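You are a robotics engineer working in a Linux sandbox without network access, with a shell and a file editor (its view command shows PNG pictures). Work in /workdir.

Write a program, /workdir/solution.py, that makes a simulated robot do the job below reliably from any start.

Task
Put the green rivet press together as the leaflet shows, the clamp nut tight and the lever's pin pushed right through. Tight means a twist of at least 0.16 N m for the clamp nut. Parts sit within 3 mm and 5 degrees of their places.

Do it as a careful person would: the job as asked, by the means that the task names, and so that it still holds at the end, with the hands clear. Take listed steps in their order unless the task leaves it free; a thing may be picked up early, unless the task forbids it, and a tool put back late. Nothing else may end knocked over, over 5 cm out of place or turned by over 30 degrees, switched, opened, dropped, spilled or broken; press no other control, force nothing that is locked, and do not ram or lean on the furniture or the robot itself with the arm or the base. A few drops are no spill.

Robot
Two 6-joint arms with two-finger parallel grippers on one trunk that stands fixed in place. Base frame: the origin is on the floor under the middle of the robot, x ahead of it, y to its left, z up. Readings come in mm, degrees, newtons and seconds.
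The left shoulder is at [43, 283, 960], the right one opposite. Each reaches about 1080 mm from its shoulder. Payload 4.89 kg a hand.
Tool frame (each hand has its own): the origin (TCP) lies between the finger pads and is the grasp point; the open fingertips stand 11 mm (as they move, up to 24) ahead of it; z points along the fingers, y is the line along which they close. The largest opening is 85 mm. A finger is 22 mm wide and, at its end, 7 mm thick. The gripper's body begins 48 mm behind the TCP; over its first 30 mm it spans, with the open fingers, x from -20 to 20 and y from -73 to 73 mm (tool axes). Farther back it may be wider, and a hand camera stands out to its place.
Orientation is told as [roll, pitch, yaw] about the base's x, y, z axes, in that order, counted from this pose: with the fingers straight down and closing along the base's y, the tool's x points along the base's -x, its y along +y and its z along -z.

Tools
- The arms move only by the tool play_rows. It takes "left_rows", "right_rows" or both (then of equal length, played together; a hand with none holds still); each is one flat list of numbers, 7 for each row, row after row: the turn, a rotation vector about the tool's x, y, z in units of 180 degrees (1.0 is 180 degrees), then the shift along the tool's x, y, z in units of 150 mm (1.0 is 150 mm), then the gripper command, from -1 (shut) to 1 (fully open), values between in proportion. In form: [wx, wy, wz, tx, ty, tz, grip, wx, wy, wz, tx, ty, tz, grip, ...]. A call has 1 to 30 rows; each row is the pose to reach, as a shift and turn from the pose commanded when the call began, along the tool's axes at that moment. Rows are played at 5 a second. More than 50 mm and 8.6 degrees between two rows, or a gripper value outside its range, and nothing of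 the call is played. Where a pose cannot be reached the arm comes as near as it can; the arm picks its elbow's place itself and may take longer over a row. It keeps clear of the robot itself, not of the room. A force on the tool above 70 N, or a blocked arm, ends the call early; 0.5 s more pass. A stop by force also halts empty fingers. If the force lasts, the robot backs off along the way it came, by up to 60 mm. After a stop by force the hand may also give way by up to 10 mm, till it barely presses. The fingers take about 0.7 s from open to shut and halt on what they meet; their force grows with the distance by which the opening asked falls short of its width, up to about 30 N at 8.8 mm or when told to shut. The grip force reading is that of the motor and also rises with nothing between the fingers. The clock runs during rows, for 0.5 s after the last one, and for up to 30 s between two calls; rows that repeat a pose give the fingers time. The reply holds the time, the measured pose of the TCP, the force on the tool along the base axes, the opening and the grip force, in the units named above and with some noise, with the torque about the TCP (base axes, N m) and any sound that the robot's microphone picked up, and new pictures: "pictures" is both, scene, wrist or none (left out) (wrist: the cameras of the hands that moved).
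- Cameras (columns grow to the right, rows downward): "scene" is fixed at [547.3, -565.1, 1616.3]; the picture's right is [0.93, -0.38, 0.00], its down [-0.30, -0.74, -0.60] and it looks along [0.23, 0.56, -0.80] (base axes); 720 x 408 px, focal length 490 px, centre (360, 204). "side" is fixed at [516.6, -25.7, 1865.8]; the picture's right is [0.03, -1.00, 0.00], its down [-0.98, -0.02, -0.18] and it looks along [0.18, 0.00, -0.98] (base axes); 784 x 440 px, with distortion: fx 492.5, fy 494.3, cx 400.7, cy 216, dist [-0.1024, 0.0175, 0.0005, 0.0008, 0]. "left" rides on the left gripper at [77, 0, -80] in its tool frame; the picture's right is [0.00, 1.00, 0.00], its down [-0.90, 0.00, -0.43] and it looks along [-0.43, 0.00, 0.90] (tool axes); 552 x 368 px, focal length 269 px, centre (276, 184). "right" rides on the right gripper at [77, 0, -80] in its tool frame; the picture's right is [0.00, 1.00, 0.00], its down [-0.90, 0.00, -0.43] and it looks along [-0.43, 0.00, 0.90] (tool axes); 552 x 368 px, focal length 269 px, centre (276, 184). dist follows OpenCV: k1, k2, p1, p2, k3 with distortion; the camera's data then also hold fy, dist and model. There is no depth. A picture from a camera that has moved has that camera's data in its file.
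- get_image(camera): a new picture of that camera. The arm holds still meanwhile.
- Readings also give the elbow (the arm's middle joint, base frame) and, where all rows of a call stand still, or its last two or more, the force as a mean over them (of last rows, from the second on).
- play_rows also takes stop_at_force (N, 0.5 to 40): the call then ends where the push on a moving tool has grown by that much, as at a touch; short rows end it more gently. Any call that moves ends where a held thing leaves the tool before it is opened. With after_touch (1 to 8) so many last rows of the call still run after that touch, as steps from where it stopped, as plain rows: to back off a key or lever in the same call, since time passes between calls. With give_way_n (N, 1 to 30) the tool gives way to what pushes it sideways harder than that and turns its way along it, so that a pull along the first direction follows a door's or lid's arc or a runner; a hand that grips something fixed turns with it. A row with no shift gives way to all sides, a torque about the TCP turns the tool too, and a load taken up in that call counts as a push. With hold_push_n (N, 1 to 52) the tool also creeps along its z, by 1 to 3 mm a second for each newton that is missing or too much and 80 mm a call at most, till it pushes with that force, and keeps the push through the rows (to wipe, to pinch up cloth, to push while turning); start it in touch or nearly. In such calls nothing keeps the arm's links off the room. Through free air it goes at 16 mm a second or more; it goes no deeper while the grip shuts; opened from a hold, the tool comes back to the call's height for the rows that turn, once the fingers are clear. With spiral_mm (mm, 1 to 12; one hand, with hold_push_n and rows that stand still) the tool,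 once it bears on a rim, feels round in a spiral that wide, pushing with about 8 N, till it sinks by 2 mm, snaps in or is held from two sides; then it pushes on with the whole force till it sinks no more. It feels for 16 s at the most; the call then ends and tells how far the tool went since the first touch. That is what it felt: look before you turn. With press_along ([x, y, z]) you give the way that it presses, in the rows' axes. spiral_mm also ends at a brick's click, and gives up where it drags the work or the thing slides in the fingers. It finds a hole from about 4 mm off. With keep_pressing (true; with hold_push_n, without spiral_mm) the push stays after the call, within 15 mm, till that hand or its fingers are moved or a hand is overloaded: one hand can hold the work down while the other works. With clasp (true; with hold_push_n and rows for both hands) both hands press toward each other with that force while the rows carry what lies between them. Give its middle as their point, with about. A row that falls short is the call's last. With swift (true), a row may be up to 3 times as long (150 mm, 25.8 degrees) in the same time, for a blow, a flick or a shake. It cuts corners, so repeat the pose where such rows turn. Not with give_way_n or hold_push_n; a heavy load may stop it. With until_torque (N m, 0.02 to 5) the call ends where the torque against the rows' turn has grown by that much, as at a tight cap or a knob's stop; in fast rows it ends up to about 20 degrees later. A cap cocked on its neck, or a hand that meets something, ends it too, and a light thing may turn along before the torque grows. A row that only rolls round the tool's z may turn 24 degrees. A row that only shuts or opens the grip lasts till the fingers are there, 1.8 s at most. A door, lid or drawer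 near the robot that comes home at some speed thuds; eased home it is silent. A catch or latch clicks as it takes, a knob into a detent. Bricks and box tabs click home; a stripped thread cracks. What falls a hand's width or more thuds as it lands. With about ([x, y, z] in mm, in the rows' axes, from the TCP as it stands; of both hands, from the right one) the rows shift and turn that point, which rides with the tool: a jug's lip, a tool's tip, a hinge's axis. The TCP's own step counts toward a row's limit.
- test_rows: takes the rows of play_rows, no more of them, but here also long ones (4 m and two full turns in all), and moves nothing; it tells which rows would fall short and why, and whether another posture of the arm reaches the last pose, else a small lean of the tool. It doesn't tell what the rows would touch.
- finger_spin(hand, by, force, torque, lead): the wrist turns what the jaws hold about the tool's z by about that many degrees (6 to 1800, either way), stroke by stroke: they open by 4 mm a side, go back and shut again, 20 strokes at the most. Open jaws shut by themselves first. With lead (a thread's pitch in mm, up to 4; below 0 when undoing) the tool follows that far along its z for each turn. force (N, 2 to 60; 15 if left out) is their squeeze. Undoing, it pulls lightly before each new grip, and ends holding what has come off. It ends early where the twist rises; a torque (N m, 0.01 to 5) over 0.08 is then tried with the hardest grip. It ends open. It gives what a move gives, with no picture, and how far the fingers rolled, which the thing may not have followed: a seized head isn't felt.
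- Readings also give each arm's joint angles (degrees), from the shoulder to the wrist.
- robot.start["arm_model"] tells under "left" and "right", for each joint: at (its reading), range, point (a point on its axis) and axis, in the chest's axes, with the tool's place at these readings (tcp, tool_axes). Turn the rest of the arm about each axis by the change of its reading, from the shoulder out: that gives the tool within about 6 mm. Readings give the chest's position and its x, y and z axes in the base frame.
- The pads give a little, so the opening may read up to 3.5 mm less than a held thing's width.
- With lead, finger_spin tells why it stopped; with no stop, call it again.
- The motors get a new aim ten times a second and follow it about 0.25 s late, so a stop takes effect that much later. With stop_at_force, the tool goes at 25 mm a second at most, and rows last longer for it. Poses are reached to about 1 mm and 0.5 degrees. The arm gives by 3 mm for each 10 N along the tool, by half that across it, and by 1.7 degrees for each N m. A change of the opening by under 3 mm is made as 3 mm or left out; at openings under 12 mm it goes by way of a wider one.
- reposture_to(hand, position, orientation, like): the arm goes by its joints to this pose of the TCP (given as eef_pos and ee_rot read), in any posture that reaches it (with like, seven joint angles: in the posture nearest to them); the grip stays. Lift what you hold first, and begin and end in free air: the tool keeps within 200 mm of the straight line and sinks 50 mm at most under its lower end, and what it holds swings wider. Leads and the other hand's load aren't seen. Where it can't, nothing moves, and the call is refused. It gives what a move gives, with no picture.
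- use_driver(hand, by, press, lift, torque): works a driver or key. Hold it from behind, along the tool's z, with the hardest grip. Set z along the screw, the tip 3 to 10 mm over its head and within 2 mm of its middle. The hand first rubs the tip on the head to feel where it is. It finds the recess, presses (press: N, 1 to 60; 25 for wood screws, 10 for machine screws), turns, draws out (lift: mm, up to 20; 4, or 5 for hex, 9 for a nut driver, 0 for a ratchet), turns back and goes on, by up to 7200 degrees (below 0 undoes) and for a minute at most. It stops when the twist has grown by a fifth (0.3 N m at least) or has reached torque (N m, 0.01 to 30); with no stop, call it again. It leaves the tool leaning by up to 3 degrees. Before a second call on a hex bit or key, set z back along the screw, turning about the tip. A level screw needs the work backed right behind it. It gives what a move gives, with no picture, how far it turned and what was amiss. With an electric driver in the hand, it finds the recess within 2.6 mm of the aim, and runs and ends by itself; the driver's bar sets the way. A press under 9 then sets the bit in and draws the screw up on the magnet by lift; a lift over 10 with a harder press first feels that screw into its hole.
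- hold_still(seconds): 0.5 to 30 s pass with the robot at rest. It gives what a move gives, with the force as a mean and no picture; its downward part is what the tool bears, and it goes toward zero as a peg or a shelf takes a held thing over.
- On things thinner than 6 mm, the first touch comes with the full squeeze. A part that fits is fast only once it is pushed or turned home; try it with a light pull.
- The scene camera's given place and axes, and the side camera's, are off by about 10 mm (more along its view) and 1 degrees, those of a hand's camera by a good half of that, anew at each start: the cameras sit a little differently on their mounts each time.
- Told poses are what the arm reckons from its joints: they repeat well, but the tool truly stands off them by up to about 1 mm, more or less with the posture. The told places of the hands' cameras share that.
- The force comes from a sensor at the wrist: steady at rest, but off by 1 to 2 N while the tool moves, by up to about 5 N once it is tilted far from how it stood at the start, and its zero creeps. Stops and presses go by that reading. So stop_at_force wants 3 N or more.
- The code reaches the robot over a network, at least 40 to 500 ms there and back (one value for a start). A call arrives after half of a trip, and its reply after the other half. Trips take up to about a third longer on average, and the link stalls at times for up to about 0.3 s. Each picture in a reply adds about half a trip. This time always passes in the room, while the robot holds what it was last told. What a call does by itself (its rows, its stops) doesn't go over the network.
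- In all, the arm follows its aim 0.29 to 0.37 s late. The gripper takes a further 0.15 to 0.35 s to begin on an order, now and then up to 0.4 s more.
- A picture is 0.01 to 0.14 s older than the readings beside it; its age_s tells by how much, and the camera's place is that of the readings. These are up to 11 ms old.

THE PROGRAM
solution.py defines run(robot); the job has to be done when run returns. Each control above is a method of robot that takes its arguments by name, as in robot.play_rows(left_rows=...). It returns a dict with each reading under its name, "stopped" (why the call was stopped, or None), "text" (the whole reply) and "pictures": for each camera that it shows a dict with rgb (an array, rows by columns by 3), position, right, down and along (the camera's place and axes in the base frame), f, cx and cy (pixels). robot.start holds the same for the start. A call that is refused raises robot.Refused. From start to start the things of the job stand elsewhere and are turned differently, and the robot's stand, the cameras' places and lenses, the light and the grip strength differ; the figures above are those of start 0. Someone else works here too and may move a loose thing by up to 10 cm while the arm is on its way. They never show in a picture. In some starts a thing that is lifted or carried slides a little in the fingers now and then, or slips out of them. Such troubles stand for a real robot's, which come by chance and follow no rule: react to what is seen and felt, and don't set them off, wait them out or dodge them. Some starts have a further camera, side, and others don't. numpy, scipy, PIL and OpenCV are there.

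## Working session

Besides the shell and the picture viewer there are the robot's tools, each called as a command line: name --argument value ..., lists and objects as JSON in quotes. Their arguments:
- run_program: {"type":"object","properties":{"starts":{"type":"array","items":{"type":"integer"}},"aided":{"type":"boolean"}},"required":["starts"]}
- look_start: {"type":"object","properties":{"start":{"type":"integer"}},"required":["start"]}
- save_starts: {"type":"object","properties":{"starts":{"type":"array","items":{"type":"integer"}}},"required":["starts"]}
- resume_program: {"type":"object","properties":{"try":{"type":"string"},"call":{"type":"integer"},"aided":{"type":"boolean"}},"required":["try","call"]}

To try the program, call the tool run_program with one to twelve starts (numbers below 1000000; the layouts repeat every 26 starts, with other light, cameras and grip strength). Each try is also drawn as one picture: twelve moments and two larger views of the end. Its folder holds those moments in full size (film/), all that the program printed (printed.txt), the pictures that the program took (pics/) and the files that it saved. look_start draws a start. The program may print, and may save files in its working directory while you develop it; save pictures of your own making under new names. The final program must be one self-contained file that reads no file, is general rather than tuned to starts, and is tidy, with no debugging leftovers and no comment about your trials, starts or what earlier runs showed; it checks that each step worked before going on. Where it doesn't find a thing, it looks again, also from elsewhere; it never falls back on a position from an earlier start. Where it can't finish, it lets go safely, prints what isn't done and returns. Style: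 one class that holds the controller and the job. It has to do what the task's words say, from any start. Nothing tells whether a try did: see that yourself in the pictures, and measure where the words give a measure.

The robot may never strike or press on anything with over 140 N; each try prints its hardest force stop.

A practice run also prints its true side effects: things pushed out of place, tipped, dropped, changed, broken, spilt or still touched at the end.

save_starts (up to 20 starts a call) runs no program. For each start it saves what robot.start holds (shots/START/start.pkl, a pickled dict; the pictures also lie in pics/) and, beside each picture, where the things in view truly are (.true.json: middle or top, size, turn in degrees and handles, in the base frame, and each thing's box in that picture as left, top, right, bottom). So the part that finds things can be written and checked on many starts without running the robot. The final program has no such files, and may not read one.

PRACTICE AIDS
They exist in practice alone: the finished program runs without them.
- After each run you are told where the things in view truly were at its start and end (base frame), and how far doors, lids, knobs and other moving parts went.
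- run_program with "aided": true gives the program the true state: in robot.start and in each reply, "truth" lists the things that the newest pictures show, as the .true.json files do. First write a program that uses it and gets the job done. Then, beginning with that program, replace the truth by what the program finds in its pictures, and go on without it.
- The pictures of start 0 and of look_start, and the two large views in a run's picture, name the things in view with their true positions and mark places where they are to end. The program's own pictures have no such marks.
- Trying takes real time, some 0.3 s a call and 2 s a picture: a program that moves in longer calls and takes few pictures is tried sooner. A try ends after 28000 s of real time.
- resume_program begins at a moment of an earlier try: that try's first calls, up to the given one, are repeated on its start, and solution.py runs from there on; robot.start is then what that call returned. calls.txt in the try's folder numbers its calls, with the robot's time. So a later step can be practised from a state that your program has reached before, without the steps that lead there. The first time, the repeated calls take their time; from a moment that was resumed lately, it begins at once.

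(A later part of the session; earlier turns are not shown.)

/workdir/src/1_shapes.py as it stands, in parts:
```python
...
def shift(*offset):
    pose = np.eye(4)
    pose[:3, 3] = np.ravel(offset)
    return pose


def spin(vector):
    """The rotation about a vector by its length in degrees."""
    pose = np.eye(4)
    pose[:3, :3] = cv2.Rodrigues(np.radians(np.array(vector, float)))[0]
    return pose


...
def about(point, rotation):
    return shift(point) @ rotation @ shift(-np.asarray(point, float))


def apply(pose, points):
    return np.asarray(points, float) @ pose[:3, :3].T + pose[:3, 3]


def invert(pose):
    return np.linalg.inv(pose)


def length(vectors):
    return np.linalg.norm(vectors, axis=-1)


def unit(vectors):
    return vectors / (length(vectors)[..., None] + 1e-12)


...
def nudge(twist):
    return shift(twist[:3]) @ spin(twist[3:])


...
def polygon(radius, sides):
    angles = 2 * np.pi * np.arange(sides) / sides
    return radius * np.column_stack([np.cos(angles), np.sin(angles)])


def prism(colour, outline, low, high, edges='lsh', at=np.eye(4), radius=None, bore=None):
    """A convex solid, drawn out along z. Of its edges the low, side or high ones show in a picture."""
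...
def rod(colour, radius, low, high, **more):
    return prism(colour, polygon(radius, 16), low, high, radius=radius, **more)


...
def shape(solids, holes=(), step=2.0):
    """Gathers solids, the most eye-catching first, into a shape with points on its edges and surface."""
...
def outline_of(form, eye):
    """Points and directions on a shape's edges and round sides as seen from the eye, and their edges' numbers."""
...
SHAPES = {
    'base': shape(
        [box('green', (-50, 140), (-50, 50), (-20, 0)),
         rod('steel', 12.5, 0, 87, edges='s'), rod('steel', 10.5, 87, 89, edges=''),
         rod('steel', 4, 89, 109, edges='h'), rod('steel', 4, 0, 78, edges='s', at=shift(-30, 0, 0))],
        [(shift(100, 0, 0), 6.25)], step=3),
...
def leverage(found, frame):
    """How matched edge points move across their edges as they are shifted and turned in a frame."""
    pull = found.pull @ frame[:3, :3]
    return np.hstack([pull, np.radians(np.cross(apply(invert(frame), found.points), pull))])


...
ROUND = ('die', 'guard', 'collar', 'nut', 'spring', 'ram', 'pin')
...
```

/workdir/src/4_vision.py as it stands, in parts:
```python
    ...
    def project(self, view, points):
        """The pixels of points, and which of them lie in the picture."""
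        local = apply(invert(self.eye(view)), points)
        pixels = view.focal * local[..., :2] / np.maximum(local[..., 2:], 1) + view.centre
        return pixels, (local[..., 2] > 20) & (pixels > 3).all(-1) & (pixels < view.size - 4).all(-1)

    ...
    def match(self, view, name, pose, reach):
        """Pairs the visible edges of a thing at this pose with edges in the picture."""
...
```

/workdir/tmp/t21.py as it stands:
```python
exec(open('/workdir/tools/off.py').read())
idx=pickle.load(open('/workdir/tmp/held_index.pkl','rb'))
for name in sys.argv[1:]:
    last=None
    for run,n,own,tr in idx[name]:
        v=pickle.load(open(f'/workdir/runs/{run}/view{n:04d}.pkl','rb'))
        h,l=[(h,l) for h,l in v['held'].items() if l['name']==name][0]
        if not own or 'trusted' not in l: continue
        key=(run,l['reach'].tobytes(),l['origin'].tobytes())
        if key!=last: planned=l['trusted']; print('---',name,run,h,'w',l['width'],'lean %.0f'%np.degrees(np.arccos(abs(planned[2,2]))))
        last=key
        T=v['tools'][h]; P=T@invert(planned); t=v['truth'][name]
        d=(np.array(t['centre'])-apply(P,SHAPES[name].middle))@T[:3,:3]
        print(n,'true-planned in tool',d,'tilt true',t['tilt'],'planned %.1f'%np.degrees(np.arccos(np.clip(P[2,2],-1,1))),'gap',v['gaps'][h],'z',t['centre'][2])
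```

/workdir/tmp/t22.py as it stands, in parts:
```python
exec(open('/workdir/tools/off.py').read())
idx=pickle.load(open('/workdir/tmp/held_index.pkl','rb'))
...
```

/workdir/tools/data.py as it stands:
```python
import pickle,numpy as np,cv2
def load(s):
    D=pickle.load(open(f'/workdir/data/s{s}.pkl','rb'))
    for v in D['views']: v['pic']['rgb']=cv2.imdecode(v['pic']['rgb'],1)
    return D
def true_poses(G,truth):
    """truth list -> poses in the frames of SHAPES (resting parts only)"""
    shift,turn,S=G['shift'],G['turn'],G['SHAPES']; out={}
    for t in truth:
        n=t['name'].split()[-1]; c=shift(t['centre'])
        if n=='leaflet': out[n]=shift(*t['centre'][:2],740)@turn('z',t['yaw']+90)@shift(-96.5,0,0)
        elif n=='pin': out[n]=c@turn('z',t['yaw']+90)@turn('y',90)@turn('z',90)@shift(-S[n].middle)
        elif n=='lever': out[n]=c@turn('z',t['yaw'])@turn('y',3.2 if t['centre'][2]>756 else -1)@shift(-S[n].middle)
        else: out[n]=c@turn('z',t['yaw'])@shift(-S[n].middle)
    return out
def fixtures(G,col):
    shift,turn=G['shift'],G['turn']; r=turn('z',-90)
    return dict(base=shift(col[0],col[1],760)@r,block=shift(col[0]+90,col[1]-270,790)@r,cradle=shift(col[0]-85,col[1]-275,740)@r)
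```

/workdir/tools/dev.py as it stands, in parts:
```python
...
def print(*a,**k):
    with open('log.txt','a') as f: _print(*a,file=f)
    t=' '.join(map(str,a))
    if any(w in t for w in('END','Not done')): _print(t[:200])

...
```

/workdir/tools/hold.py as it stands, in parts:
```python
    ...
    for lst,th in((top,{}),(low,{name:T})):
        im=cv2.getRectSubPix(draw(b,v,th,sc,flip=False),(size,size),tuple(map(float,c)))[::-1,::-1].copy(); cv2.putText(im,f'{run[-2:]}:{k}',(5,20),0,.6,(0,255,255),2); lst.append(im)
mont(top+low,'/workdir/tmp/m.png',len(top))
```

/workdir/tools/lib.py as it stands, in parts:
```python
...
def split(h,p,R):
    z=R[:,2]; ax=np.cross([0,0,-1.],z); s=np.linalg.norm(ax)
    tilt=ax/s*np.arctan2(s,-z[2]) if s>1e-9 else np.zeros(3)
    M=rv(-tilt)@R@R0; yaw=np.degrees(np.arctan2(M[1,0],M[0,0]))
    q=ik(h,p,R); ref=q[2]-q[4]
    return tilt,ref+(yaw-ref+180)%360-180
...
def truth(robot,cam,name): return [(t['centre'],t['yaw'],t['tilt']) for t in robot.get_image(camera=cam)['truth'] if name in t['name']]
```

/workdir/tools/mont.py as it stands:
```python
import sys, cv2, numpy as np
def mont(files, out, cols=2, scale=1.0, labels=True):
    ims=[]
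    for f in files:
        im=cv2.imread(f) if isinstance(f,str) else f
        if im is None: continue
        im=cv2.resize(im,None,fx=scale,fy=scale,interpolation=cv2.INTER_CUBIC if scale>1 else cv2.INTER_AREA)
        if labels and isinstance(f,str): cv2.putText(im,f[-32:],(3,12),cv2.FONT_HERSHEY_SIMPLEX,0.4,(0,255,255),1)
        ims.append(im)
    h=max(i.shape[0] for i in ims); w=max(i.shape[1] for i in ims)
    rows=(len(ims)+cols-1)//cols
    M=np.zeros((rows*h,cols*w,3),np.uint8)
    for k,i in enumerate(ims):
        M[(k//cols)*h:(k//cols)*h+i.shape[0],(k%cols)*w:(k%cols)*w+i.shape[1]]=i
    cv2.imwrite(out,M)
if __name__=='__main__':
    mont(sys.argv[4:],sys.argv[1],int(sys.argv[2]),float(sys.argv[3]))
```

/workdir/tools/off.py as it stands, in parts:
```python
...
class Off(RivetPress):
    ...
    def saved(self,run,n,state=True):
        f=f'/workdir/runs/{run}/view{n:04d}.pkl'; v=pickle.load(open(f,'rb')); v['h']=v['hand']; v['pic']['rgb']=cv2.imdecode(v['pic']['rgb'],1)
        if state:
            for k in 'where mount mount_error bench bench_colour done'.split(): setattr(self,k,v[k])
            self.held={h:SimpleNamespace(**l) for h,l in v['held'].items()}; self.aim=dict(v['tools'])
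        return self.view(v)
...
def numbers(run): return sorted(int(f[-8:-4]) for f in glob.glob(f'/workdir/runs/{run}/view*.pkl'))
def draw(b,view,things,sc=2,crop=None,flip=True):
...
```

```bash
cd /workdir; export OMP_NUM_THREADS=1 OPENBLAS_NUM_THREADS=1; python tmp/t21.py pin | sed 's/true-planned in tool//; s/  */ /g; s/tilt true/t/; s/planned/p/' | awk '/---/{print; c=0; next} {c++; if (c<=3 || c%4==0) print}' | cut -c1-80; ls runs/025_start2 | grep -v view | head -30; tail -30 runs/025_start2/printed.txt | cut -c1-200
```

```text
--- pin 024_start0 right w 18 lean 70
520 [ 1. 0. -0.6] t 90 p 89.7 gap 18 z 793.0
524 [ 1. -0.3 -0.2] t 90 p 89.8 gap 18 z 803.0
--- pin 024_start0 left w 18 lean 75
546 [ 0.6 0. -0.2] t 90 p 89.9 gap 18 z 792.0
571 [ 1.5 -0.7 0. ] t 115 p 65.0 gap 18 z 992.0
574 [ 1.5 -0.7 -0. ] t 115 p 65.0 gap 18 z 992.0
577 [ 1.6 -0.7 -0. ] t 115 p 65.0 gap 18 z 992.0
600 [ 1.2 -0.3 -0.1] t 114 p 65.2 gap 18 z 989.0
626 [ 0.7 -0.2 0.7] t 115 p 64.5 gap 18 z 990.0
--- pin 024_start0 left w 18 lean 75
673 [ 0.4 -0.5 0.6] t 90 p 89.8 gap 18 z 792.0
696 [ 0.8 -1.3 0.5] t 115 p 64.7 gap 18 z 990.0
699 [ 0.8 -1.3 0.4] t 115 p 64.7 gap 18 z 990.0
703 [ 0.7 -1.3 0.3] t 115 p 64.7 gap 18 z 990.0
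--- pin 025_start3 left w 18 lean 50
462 [ 1.5 -0.1 0.4] t 90 p 90.0 gap 18 z 792.0
490 [ 0.9 -0.2 0.2] t 90 p 90.3 gap 18 z 980.0
493 [ 1. -0.3 0.3] t 90 p 90.3 gap 18 z 980.0
496 [ 0.9 -0.3 0.2] t 90 p 90.3 gap 18 z 980.0
--- pin 025_start4 right w 18 lean 75
425 [ 1.4 -0.3 -0.4] t 90 p 89.8 gap 18 z 793.0
429 [ 1.3 -0.5 -0.3] t 90 p 90.1 gap 18 z 802.0
--- pin 025_start4 left w 18 lean 75
451 [-0.1 0.4 -0.4] t 90 p 89.8 gap 18 z 793.0
476 [0.5 0.2 0.2] t 115 p 65.1 gap 18 z 989.0
479 [ 0.4 0.3 -0. ] t 115 p 65.1 gap 18 z 989.0
482 [ 0.4 0.2 -0. ] t 115 p 65.1 gap 18 z 989.0
--- pin 025_start5 right w 8 lean 80
480 [ 0.2 -0.3 -0.6] t 90 p 90.0 gap 8 z 793.0
483 [-0.1 0.1 -0.4] t 90 p 90.2 gap 8 z 804.0
--- pin 025_start5 left w 18 lean 75
505 [ 0.5 -0.7 -1.3] t 90 p 89.9 gap 18 z 793.0
543 [ 2.2 -0.5 1.1] t 112 p 65.1 gap 16 z 987.0
546 [ 2.3 -0.5 1.1] t 112 p 65.1 gap 16 z 987.0
549 [ 2.2 -0.5 1.1] t 112 p 65.1 gap 16 z 987.0
573 [ 1.8 -0.9 1.4] t 112 p 65.3 gap 16 z 987.0
586 [ 1.8 -0.9 1.4] t 112 p 65.3 gap 16 z 987.0
--- pin 025_start6 right w 8 lean 80
541 [-0.1 -0.6 -0.3] t 90 p 90.1 gap 8 z 793.0
545 [-0.1 0.2 -0. ] t 90 p 90.0 gap 8 z 803.0
--- pin 025_start6 left w 18 lean 75
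566 [ 2.3 0.5 -2.1] t 90 p 89.9 gap 18 z 793.0
597 [ 3.2 0.7 -2. ] t 90 p 89.7 gap 18 z 803.0
--- pin 025_start7 right w 18 lean 75
429 [ 2.1 0.3 -0.3] t 90 p 89.6 gap 18 z 793.0
434 [2. 0. 0.] t 90 p 89.5 gap 18 z 803.0
--- pin 025_start7 left w 18 lean 75
458 [-0.2 -0.8 -0.7] t 90 p 90.2 gap 18 z 793.0
485 [-0.1 -0.6 -0.3] t 115 p 65.1 gap 18 z 1031.0
488 [-0.1 -0.6 -0.3] t 115 p 65.1 gap 18 z 1031.0
494 [-0.1 -0.5 -0.1] t 115 p 65.1 gap 18 z 1031.0
517 [ 0.5 -0.3 -0.4] t 74 p 105.3 gap 18 z 912.0
540 [-0.6 -0.7 -0.4] t 114 p 65.1 gap 18 z 1062.0
--- pin 025_start7 left w 18 lean 75
585 [-0.3 -0.1 -1. ] t 90 p 90.0 gap 18 z 793.0
617 [-1.4 0.2 -0.6] t 114 p 65.3 gap 18 z 1061.0
620 [-1.4 0.1 -0.6] t 114 p 65.3 gap 18 z 1061.0
624 [-1.4 0.2 -0.6] t 114 p 65.3 gap 18 z 1061.0
659 [-0.9 -0.5 -0.1] t 114 p 65.3 gap 18 z 1061.0
--- pin 025_start7 left w 18 lean 75
700 [-0.2 -0.5 -0.8] t 90 p 89.7 gap 18 z 793.0
724 [-1.5 -0.1 -0.9] t 115 p 65.0 gap 18 z 1033.0
727 [-1.5 -0.1 -0.9] t 115 p 65.0 gap 18 z 1033.0
732 [-1.5 -0.1 -0.9] t 115 p 65.0 gap 18 z 1033.0
764 [-0.8 -0.1 -1. ] t 114 p 65.4 gap 18 z 1062.0
--- pin 025_start8 left w 18 lean 60
500 [ 1.1 -1. -3.5] t 90 p 89.9 gap 18 z 793.0
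528 [ 1.3 -0. -3. ] t 100 p 80.0 gap 18 z 984.0
531 [ 1.3 -0. -3. ] t 100 p 80.0 gap 18 z 984.0
534 [ 1.3 -0.9 -3. ] t 100 p 80.0 gap 18 z 984.0
556 [ 0.9 -0.1 -3.2] t 99 p 80.1 gap 18 z 984.0
577 [ 0.7 -0.3 -2.5] t 99 p 80.0 gap 18 z 1025.0
--- pin 025_start8 left w 18 lean 75
639 [ 0.8 -0.4 -1.6] t 90 p 90.0 gap 18 z 793.0
668 [ 1.2 0. -1.9] t 115 p 64.9 gap 18 z 989.0
671 [ 1.8 -0.1 -1.1] t 115 p 64.9 gap 18 z 988.0
674 [ 1.1 -0.1 -1.9] t 115 p 64.9 gap 18 z 989.0
696 [ 1.5 0.1 -1.4] t 115 p 65.2 gap 18 z 988.0
711 [ 1.9 -0.7 -1.1] t 90 p 89.9 gap 18 z 901.0
calls.txt
film
film.png
log.txt
pics
printed.txt
solution.py
state0000.pkl
state0060.pkl
state0080.pkl
state0116.pkl
state0142.pkl
state0172.pkl
state0196.pkl
state0219.pkl
state0345.pkl
Not done: spring, ram, lever, pin
[445 1184s] END cpu 560
```

```bash
cd /workdir; export OMP_NUM_THREADS=1 OPENBLAS_NUM_THREADS=1; cat > tools/crop.py <<'E'
"""crop.py name scale size cols run:n[o] ... : enlarged crops around the TRUE centre; suffix o draws the outline of where[name]"""
exec(open('/workdir/tools/off.py').read())
name,sc,size,cols=sys.argv[1],float(sys.argv[2]),int(sys.argv[3]),int(sys.argv[4]); ims=[]
for a in sys.argv[5:]:
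    run,n=a.split(':'); run=run if '_' in run else '025_start'+run
    b=Off(); k=min(numbers(run),key=lambda m:abs(m-int(n.rstrip('o')))); v=b.saved(run,k)
    c=(b.project(v,np.array([v.truth[name]['centre']]))[0][0]+.5)*sc
    im=cv2.getRectSubPix(draw(b,v,{name:b.where[name]} if n[-1]=='o' else {},sc,flip=False),(size,size),tuple(map(float,c)))[::-1,::-1].copy(); cv2.putText(im,f'{run[-2:]}:{k}',(5,20),0,.6,(0,255,255),2); ims.append(im)
mont(ims,'/workdir/tmp/m.png',cols)
E
python tools/crop.py die 6 480 3 6:214 6:191 6:218 6:225 3:98 7:96
```

```text
(no output)
```

View /workdir/tmp/m.png

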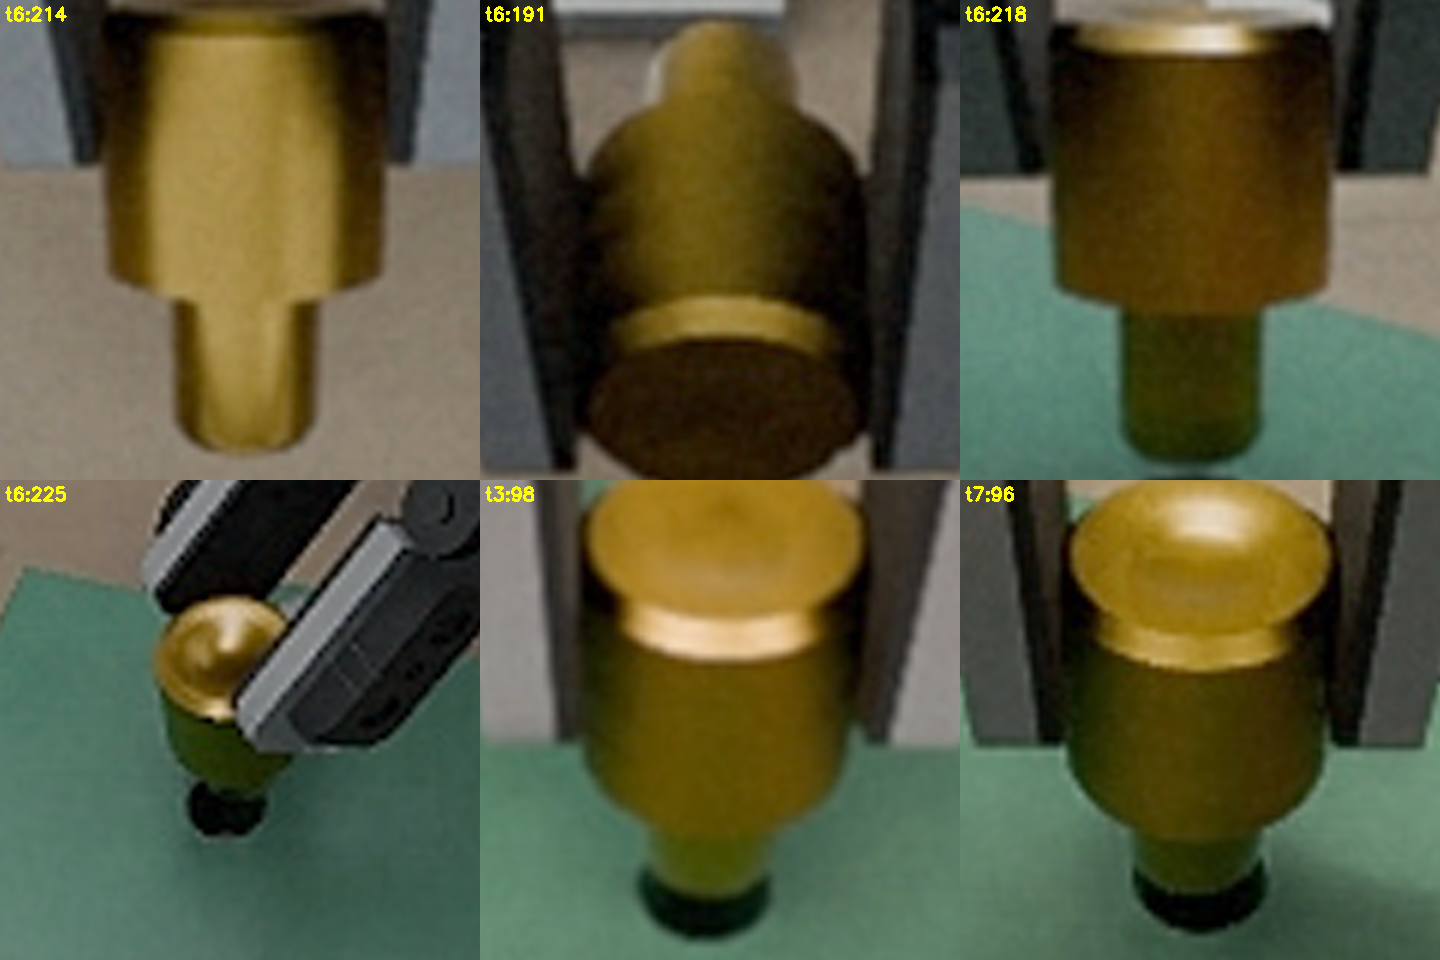

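```bash
cd /workdir; export OMP_NUM_THREADS=1 OPENBLAS_NUM_THREADS=1; python tools/crop.py spring 5 400 4 3:366 4:358 2:359 7:362 4:367 2:397 7:376 6:488 && cp tmp/m.png tmp/m1.png; python tools/crop.py nut 3 400 4 7:200 7:203 7:210 4:213 && cp tmp/m.png tmp/m2.png; python -c "
import cv2,numpy as np
cv2.imwrite('/workdir/tmp/m.png',np.vstack([cv2.imread('/workdir/tmp/m1.png'),cv2.imread('/workdir/tmp/m2.png')]))"
```

```text
(no output)
```

View /workdir/tmp/m.png

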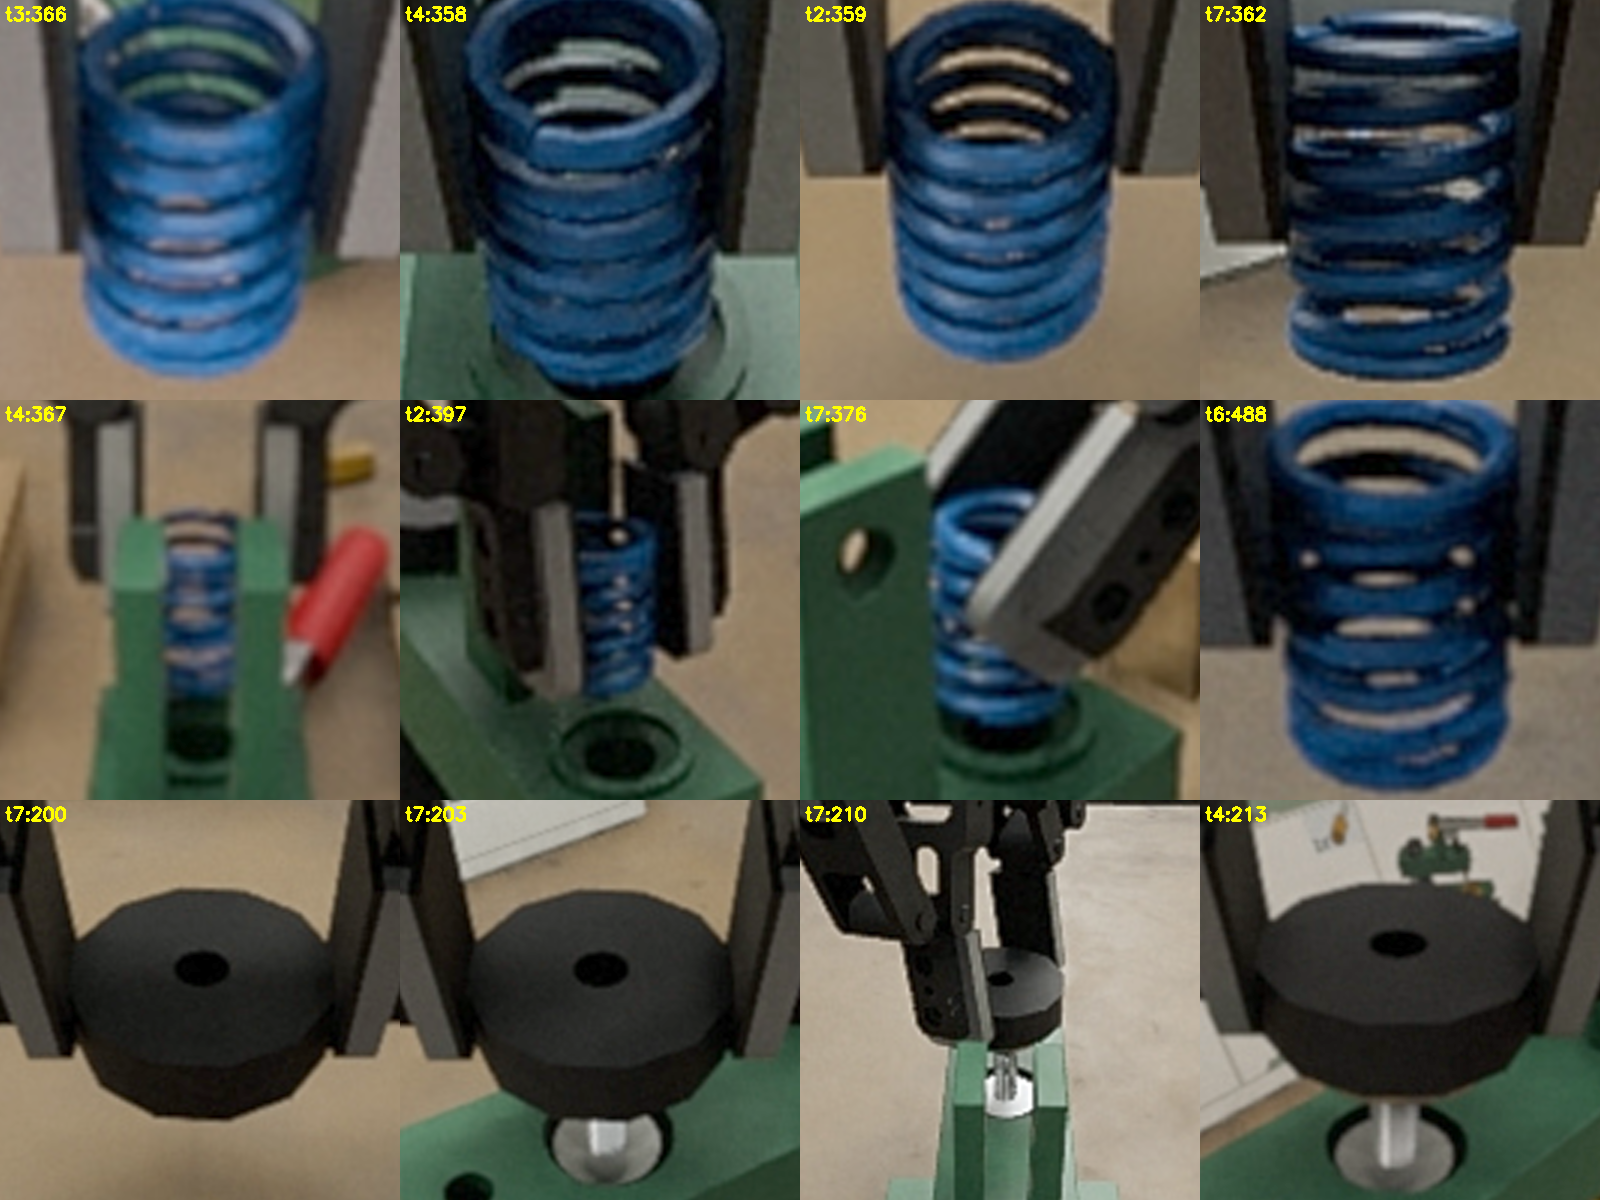

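```bash
cd /workdir; export OMP_NUM_THREADS=1 OPENBLAS_NUM_THREADS=1; cat > tools/cases.py <<'E'
"""cases(name): saved close views with the part's (nearly) true pose"""
exec(open('/workdir/tools/off.py').read())
import os
def all_runs(): return sorted(os.path.basename(r) for r in glob.glob('/workdir/runs/0*') if int(os.path.basename(r)[:3])>=24 and glob.glob(r+'/view*'))
def meta(run):
    f=f'/workdir/tmp/meta_{run}.pkl'
    if not os.path.exists(f):
        out=[]
        for n in numbers(run):
            v=pickle.load(open(f'/workdir/runs/{run}/view{n:04d}.pkl','rb')); v['pos']=np.array(v['pic']['position']); del v['pic']; v['n']=n; out.append(v)
        pickle.dump(out,open(f,'wb'))
    return pickle.load(open(f,'rb'))
MID={'die':(0,0,17),'spring':(0,0,15),'nut':(0,0,8),'ram':(0,0,47),'guard':(0,0,9),'collar':(0,0,30),'pin':(0,0,3),'lever':(102.5,0,0),'head':(39,0,46.25)}
def true_tilt(name,P): return np.degrees(np.arccos(np.clip(P[2,2],-1,1)))
def cases(name,far=300,runs=None):
    out=[]
    for run in runs or all_runs():
        last=None
        for v in meta(run):
            t=(v['truth'] or {}).get(name)
            if t is None or v['bench'] is None or 'leaflet' not in v['where'] or not np.any(v['mount_error']['left']!=np.eye(4)): continue
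            c=np.array(t['centre']); held=[(h,l) for h,l in v['held'].items() if l['name']==name]
            if held:
                h,l=held[0]; key=(l['reach'].tobytes(),l['origin'].tobytes())
                if key!=last: planned=l['trusted']
                last=key; T=v['tools'][h]; P=T@invert(planned); kept=abs(true_tilt(name,P)-t['tilt'])<1.3
                if not kept:
                    a=min(np.arange(-40,40,.25),key=lambda a:abs(true_tilt(name,spin(T[:3,1]*a)@P)-t['tilt'])+abs(a)*.01+ (0 if name in ROUND else 0)+.1*length(apply(about(apply(T,(0,0,18)),spin(T[:3,1]*a))@P,MID[name])-c))
                    P=spin(T[:3,1]*a)@P
                kind='own' if h==v['hand'] else 'side'; plan=T@invert(planned)
            else:
                if name not in v['where']: continue
                P=v['where'][name]; kind='rest'; kept=True; plan=P; h=None
                if length(apply(P,MID[name])-c)>4 or abs(true_tilt(name,P)-t['tilt'])>2: continue
                if name in ROUND and t['tilt']==0: P=np.eye(4)
                if name in ROUND and t['tilt'] not in(0,90): continue
            P=shift(c-apply(P,MID[name]))@P
            if length(v['pos']-c)<far: out.append(SimpleNamespace(run=run,n=v['n'],kind=kind,kept=kept,pose=P,plan=plan,hand=h,dist=length(v['pos']-c)))
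    return out
def open_case(c):
    c.b=Off(); c.v=c.b.saved(c.run,c.n); return c
E
cat > tools/dims.py <<'E'
exec(open('/workdir/tools/cases.py').read())
def dims(name,build,P,cs,rounds=5,fixed=()):
    keys=[k for k in P if k not in fixed]
    for c in cs: c.tw=np.zeros(6)
    for it in range(rounds):
        reach=(3,2.5,2,1.5,1.5,1.5,1.5,1.5)[it]
        SHAPES[name]=base=build(**P); alts=[build(**{**P,k:P[k]+.3}) for k in keys]
        K=len(keys); H=np.eye(K)/1.5**2; g=np.zeros(K); sup=[]; parts=[]
        for c in cs:
            pose=c.pose@about(MID[name],nudge(c.tw))
            e=c.b.match(c.v,name,pose,reach)
            if len(e.points)<8: continue
            eye=apply(invert(pose),c.b.eye(c.v)[:3,3]); loc=apply(invert(pose),e.points); Jp=[]
            p0,d0,n0=outline_of(base,eye); i0=cKDTree(p0).query(loc)[1]
            for a in alts:
                p,d,nn=outline_of(a,eye); i=cKDTree(np.column_stack([p,100*nn])).query(np.column_stack([loc,100*n0[i0]]))[1]; m=p[i]-loc; dd=unit(d[i]+d0[i0]); m-=dd*(m*dd).sum(1)[:,None]
                Jp.append(((m@pose[:3,:3].T)*e.pull).sum(1)/.3)
            Jp=np.array(Jp).T; Jv=leverage(e,pose@shift(MID[name])); S=np.diag(np.power([.8,.8,.8,.4,.4,.4],-2.))
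            w=e.weights/max(1,e.weights.sum()/30); step=np.zeros(6)
            for _ in range(6):
                tr=w/(max(.4,reach/4)**2+(e.misses-Jv@step)**2)/3; A=Jv.T@(Jv*tr[:,None])+S; bb=Jv.T@(tr*e.misses)-S@c.tw; step=np.linalg.solve(A,bb)
            B=Jv.T@(Jp*tr[:,None]); H+=Jp.T@(Jp*tr[:,None])-B.T@np.linalg.solve(A,B); g+=Jp.T@(tr*e.misses)-B.T@step
            parts.append((c,step,np.linalg.solve(A,B))); sup.append((np.minimum(2*e.weights,1)*(abs(e.misses-Jv@step)<.8)).sum()/(len(w)+e.wanted))
        d=np.linalg.solve(H,g)
        for c,step,M in parts: c.tw=c.tw+step-M@d
        for k,x in zip(keys,d): P[k]+=x
        print(name,len(parts),'sup %.3f'%np.mean(sup),' '.join(f'{k}={P[k]:.2f}' for k in P),flush=True)
    print('  sd',np.round(np.sqrt(np.diag(np.linalg.inv(H))),2).tolist())
    for kind in('own','side','rest'):
        t=np.array([c.tw for c in cs if c.kind==kind])
        if len(t): print('  ',kind,len(t),'mean',np.round(t.mean(0),2).tolist(),'sd',np.round(t.std(0),2).tolist())
def pick_cases(name,most=60):
    cs=[c for c in cases(name) if c.kept]; r=np.random.default_rng(0); out=[]
    for kind,m in(('own',most//2),('side',most//4),('rest',most//2)):
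        l=sorted([c for c in cs if c.kind==kind],key=lambda c:c.dist*r.uniform(.7,1.4)); out+=l[:m]
    return [open_case(c) for c in out]
E
cat > tmp/t23.py <<'E'
exec(open('/workdir/tools/dims.py').read())
def die(rs,c,zb,rb,zc,rt,zt): return shape([rod('brass',rb,zb,zc),rod('brass',rt,zc,zt,edges='h'),rod('brass',rs,c,zb,edges='ls'),rod('brass',4.5,0,c,edges='')],step=1.5)
dims('die',die,dict(rs=6,c=1.5,zb=14,rb=11,zc=31,rt=10,zt=34),pick_cases('die'),7)
def nut(r,lo,hi,b): return shape([rod('black',r,lo,hi,bore=b),rod('black',16,0,lo,edges='l')])
dims('nut',nut,dict(r=20.55,lo=3,hi=16,b=4.2),pick_cases('nut'),5)
def guard(r,hi,b,f,b2): return shape([rod('brass',r,0,hi,edges='sh',bore=b),rod('brass',r,0,f,edges='l',bore=b2)])
dims('guard',guard,dict(r=22,hi=18,b=18.4,f=5,b2=11.6),pick_cases('guard'),5)
def collar(r,lo,hi,b): return shape([rod('black',r,lo,hi,bore=b)])
dims('collar',collar,dict(r=19,lo=0,hi=60,b=12.9),pick_cases('collar'),5)
E
time python tmp/t23.py
```

```text
die 53 sup 0.342 rs=5.82 c=1.36 zb=14.37 rb=10.93 zc=32.19 rt=9.84 zt=34.30
die 52 sup 0.513 rs=5.81 c=1.32 zb=14.42 rb=10.91 zc=32.80 rt=9.56 zt=34.50
die 52 sup 0.626 rs=5.80 c=1.28 zb=14.43 rb=10.94 zc=32.89 rt=9.50 zt=34.56
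die 52 sup 0.630 rs=5.79 c=1.25 zb=14.41 rb=10.94 zc=32.89 rt=9.50 zt=34.58
die 52 sup 0.628 rs=5.78 c=1.23 zb=14.40 rb=10.94 zc=32.88 rt=9.50 zt=34.59
die 52 sup 0.631 rs=5.78 c=1.23 zb=14.39 rb=10.94 zc=32.88 rt=9.50 zt=34.59
die 52 sup 0.629 rs=5.78 c=1.23 zb=14.40 rb=10.94 zc=32.88 rt=9.50 zt=34.59
  sd [0.09, 0.22, 0.17, 0.04, 0.16, 0.03, 0.15]
   own 30 mean [0.05, 0.12, 0.02, 0.01, 0.04, 0.0] sd [0.41, 0.36, 0.46, 0.08, 0.09, 0.0]
   side 1 mean [-0.23, -0.21, 0.09, 0.01, 0.02, 0.0] sd [0.0, 0.0, 0.0, 0.0, 0.0, 0.0]
   rest 30 mean [0.03, 0.09, -0.02, 0.01, -0.01, 0.0] sd [0.39, 0.56, 0.37, 0.05, 0.06, 0.0]
nut 40 sup 0.555 r=20.50 lo=3.75 hi=16.13 b=4.16
nut 40 sup 0.635 r=20.50 lo=4.04 hi=16.15 b=4.21
nut 40 sup 0.644 r=20.49 lo=4.11 hi=16.15 b=4.22
nut 40 sup 0.649 r=20.49 lo=4.13 hi=16.14 b=4.23
nut 40 sup 0.649 r=20.49 lo=4.13 hi=16.14 b=4.23
  sd [0.04, 0.21, 0.18, 0.03]
   own 19 mean [0.17, 0.12, -0.04, -0.02, 0.03, 0.0] sd [0.58, 0.31, 0.75, 0.04, 0.05, 0.0]
   side 3 mean [-0.1, -0.05, -0.01, 0.02, 0.01, -0.0] sd [0.19, 0.05, 0.09, 0.01, 0.03, 0.0]
   rest 30 mean [0.1, 0.06, 0.02, -0.01, -0.01, 0.0] sd [0.34, 0.39, 0.37, 0.02, 0.03, 0.0]
guard 36 sup 0.706 r=21.97 hi=18.21 b=18.27 f=5.00 b2=11.60
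guard 36 sup 0.791 r=21.99 hi=18.23 b=18.26 f=5.00 b2=11.60
guard 36 sup 0.801 r=22.01 hi=18.19 b=18.26 f=5.00 b2=11.60
guard 36 sup 0.803 r=22.02 hi=18.17 b=18.27 f=5.00 b2=11.60
guard 36 sup 0.802 r=22.03 hi=18.16 b=18.27 f=5.00 b2=11.60
  sd [0.03, 0.07, 0.03, 1.5, 1.5]
   own 16 mean [0.33, 0.15, 0.25, -0.02, 0.06, -0.0] sd [0.44, 0.52, 0.67, 0.07, 0.12, 0.0]
   rest 30 mean [0.04, 0.2, 0.21, 0.01, 0.01, 0.0] sd [0.31, 0.51, 0.36, 0.04, 0.04, 0.0]
collar 34 sup 0.671 r=18.87 lo=0.53 hi=60.49 b=12.85
collar 34 sup 0.710 r=18.85 lo=0.54 hi=60.58 b=12.88
collar 34 sup 0.711 r=18.85 lo=0.54 hi=60.59 b=12.89
collar 34 sup 0.712 r=18.85 lo=0.55 hi=60.59 b=12.89
collar 34 sup 0.712 r=18.85 lo=0.55 hi=60.60 b=12.89
  sd [0.03, 0.24, 0.18, 0.04]
   own 17 mean [0.02, -0.01, -0.02, -0.01, -0.01, -0.0] sd [0.39, 0.46, 0.83, 0.12, 0.18, 0.0]
   rest 30 mean [0.05, -0.02, 0.01, -0.0, 0.01, 0.0] sd [0.31, 0.24, 0.29, 0.04, 0.06, 0.0]
real	0m13.198s
user	0m12.058s
sys	0m0.954s
```

```bash
cd /workdir; export OMP_NUM_THREADS=1 OPENBLAS_NUM_THREADS=1; python tools/crop.py ram 3 500 3 5:441 5:446 5:454 && cp tmp/m.png tmp/m1.png; python tools/crop.py pin 4 500 3 4:451 7:517 5:505 8:711 5:543 3:462 && cp tmp/m.png tmp/m2.png; python -c "
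import cv2,numpy as np
cv2.imwrite('/workdir/tmp/m.png',np.vstack([cv2.imread('/workdir/tmp/m1.png'),cv2.imread('/workdir/tmp/m2.png')]))"
```

```text
(no output)
```

View /workdir/tmp/m.png

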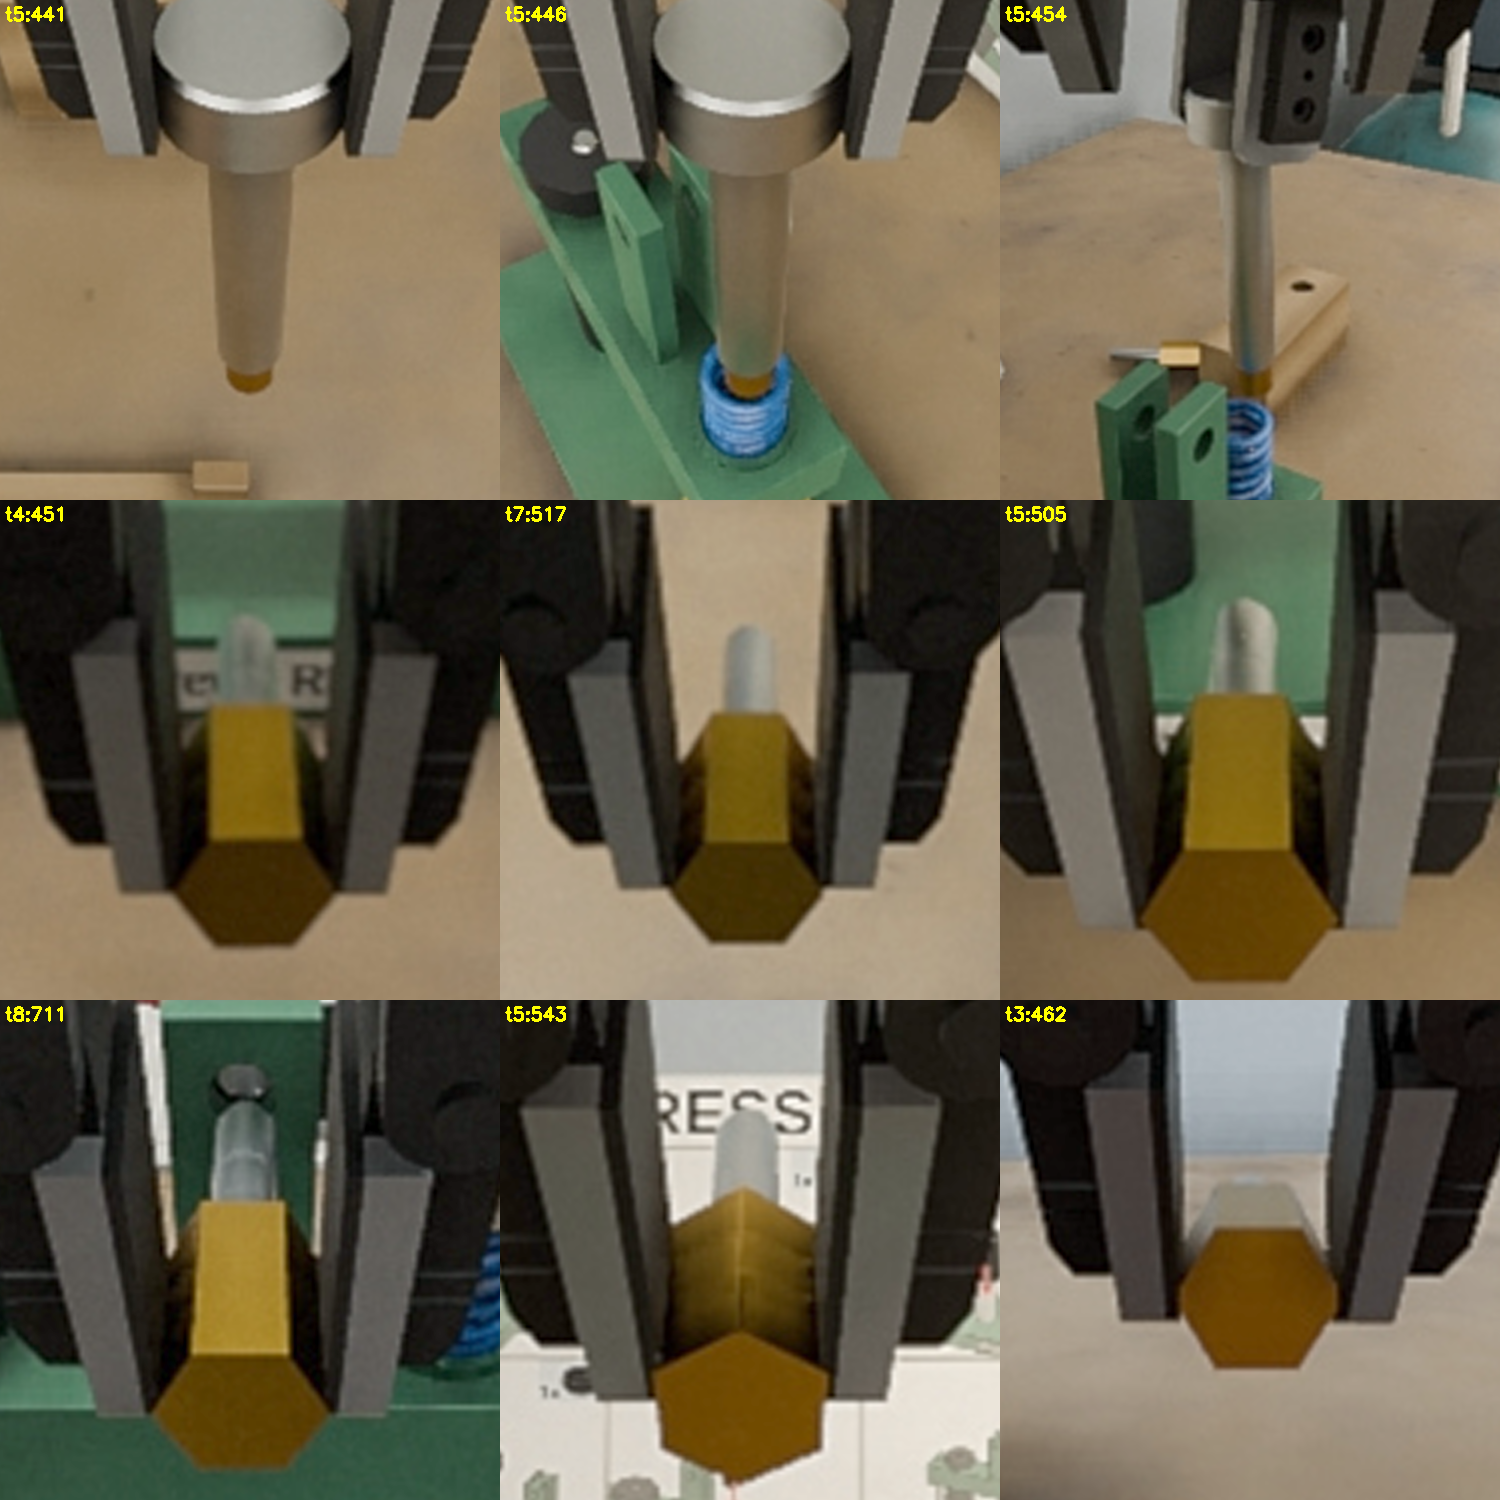

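```bash
cd /workdir; export OMP_NUM_THREADS=1 OPENBLAS_NUM_THREADS=1; cat > tmp/t24.py <<'E'
exec(open('/workdir/tools/dims.py').read())
def ram(rh,z0,zc,rt,zt,rs,zs,rb,zb,ze): return shape([rod('steel',rh,z0,zc),rod('steel',rt,zc,zt,edges='h'),rod('steel',rs,zs,z0,edges='ls'),rod('brass',rb,zb,ze,edges='ls'),rod('steel',6,ze,zs,edges='')])
dims('ram',ram,dict(rh=14,z0=82,zc=93,rt=13,zt=94,rs=7,zs=11,rb=5,zb=0,ze=8),pick_cases('ram'),7,fixed=('ze',))
def pin(R,lo,hi,rs,z1,rt,zt): return shape([prism('brass', polygon(R, 6), lo, hi), rod('steel', rs, hi, z1, edges='s'),rod('steel', rt, z1, zt, edges='h')], step=1.2)
cs=[c for c in pick_cases('pin',80) if not (c.run=='025_start5' and c.n>530) and c.kind!='rest']
dims('pin',pin,dict(R=9.24,lo=-26,hi=0,rs=4,z1=28,rt=2.8,zt=32),cs,6,fixed=('z1',))
E
time python tmp/t24.py; python tools/crop.py lever 1.5 560 3 3:481 3:486 3:490 4:468 4:471 4:476 7:484 7:485 8:528
```

```text
ram 38 sup 0.590 rh=13.89 z0=82.24 zc=93.21 rt=12.96 zt=94.29 rs=6.90 zs=11.60 rb=5.18 zb=0.68 ze=8.00
ram 38 sup 0.656 rh=13.89 z0=82.33 zc=93.29 rt=12.97 zt=94.41 rs=6.89 zs=11.95 rb=5.28 zb=0.91 ze=8.00
ram 38 sup 0.687 rh=13.91 z0=82.40 zc=93.35 rt=12.97 zt=94.48 rs=6.89 zs=12.20 rb=5.32 zb=1.03 ze=8.00
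ram 38 sup 0.699 rh=13.92 z0=82.41 zc=93.35 rt=12.97 zt=94.49 rs=6.89 zs=12.34 rb=5.36 zb=1.09 ze=8.00
ram 38 sup 0.701 rh=13.93 z0=82.42 zc=93.36 rt=12.97 zt=94.49 rs=6.89 zs=12.42 rb=5.39 zb=1.13 ze=8.00
ram 38 sup 0.701 rh=13.93 z0=82.43 zc=93.36 rt=12.97 zt=94.49 rs=6.89 zs=12.47 rb=5.40 zb=1.15 ze=8.00
ram 38 sup 0.698 rh=13.93 z0=82.43 zc=93.36 rt=12.97 zt=94.50 rs=6.89 zs=12.50 rb=5.40 zb=1.15 ze=8.00
  sd [0.05, 0.18, 0.17, 0.05, 0.17, 0.02, 0.28, 0.2, 0.46]
   own 18 mean [0.01, 0.43, 0.18, -0.12, 0.05, -0.0] sd [0.32, 0.36, 0.34, 0.26, 0.1, 0.0]
   side 2 mean [0.97, -0.13, -0.68, 0.07, 0.14, -0.0] sd [0.3, 0.15, 0.15, 0.0, 0.07, 0.0]
   rest 30 mean [0.01, 0.08, -0.06, 0.04, 0.0, 0.0] sd [0.29, 0.37, 0.33, 0.12, 0.06, 0.0]
pin 34 sup 0.693 R=9.24 lo=-25.22 hi=0.60 rs=4.02 z1=28.00 rt=3.04 zt=32.34
pin 34 sup 0.739 R=9.18 lo=-25.15 hi=0.62 rs=4.04 z1=28.00 rt=3.22 zt=32.04
pin 34 sup 0.746 R=9.16 lo=-25.15 hi=0.62 rs=4.05 z1=28.00 rt=3.29 zt=31.86
pin 34 sup 0.749 R=9.15 lo=-25.15 hi=0.62 rs=4.06 z1=28.00 rt=3.31 zt=31.79
pin 34 sup 0.750 R=9.15 lo=-25.15 hi=0.61 rs=4.07 z1=28.00 rt=3.30 zt=31.80
pin 34 sup 0.750 R=9.15 lo=-25.15 hi=0.62 rs=4.07 z1=28.00 rt=3.31 zt=31.76
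  sd [0.0, 0.21, 0.25, 0.05, 0.18, 0.52]
   own 34 mean [0.31, 0.1, -0.0, 0.03, -0.03, -0.0] sd [0.35, 0.56, 0.43, 0.11, 0.19, 0.03]
   side 4 mean [0.0, 0.0, 0.0, 0.0, 0.0, 0.0] sd [0.0, 0.0, 0.0, 0.0, 0.0, 0.0]
real	0m12.461s
user	0m11.044s
sys	0m1.223s
```

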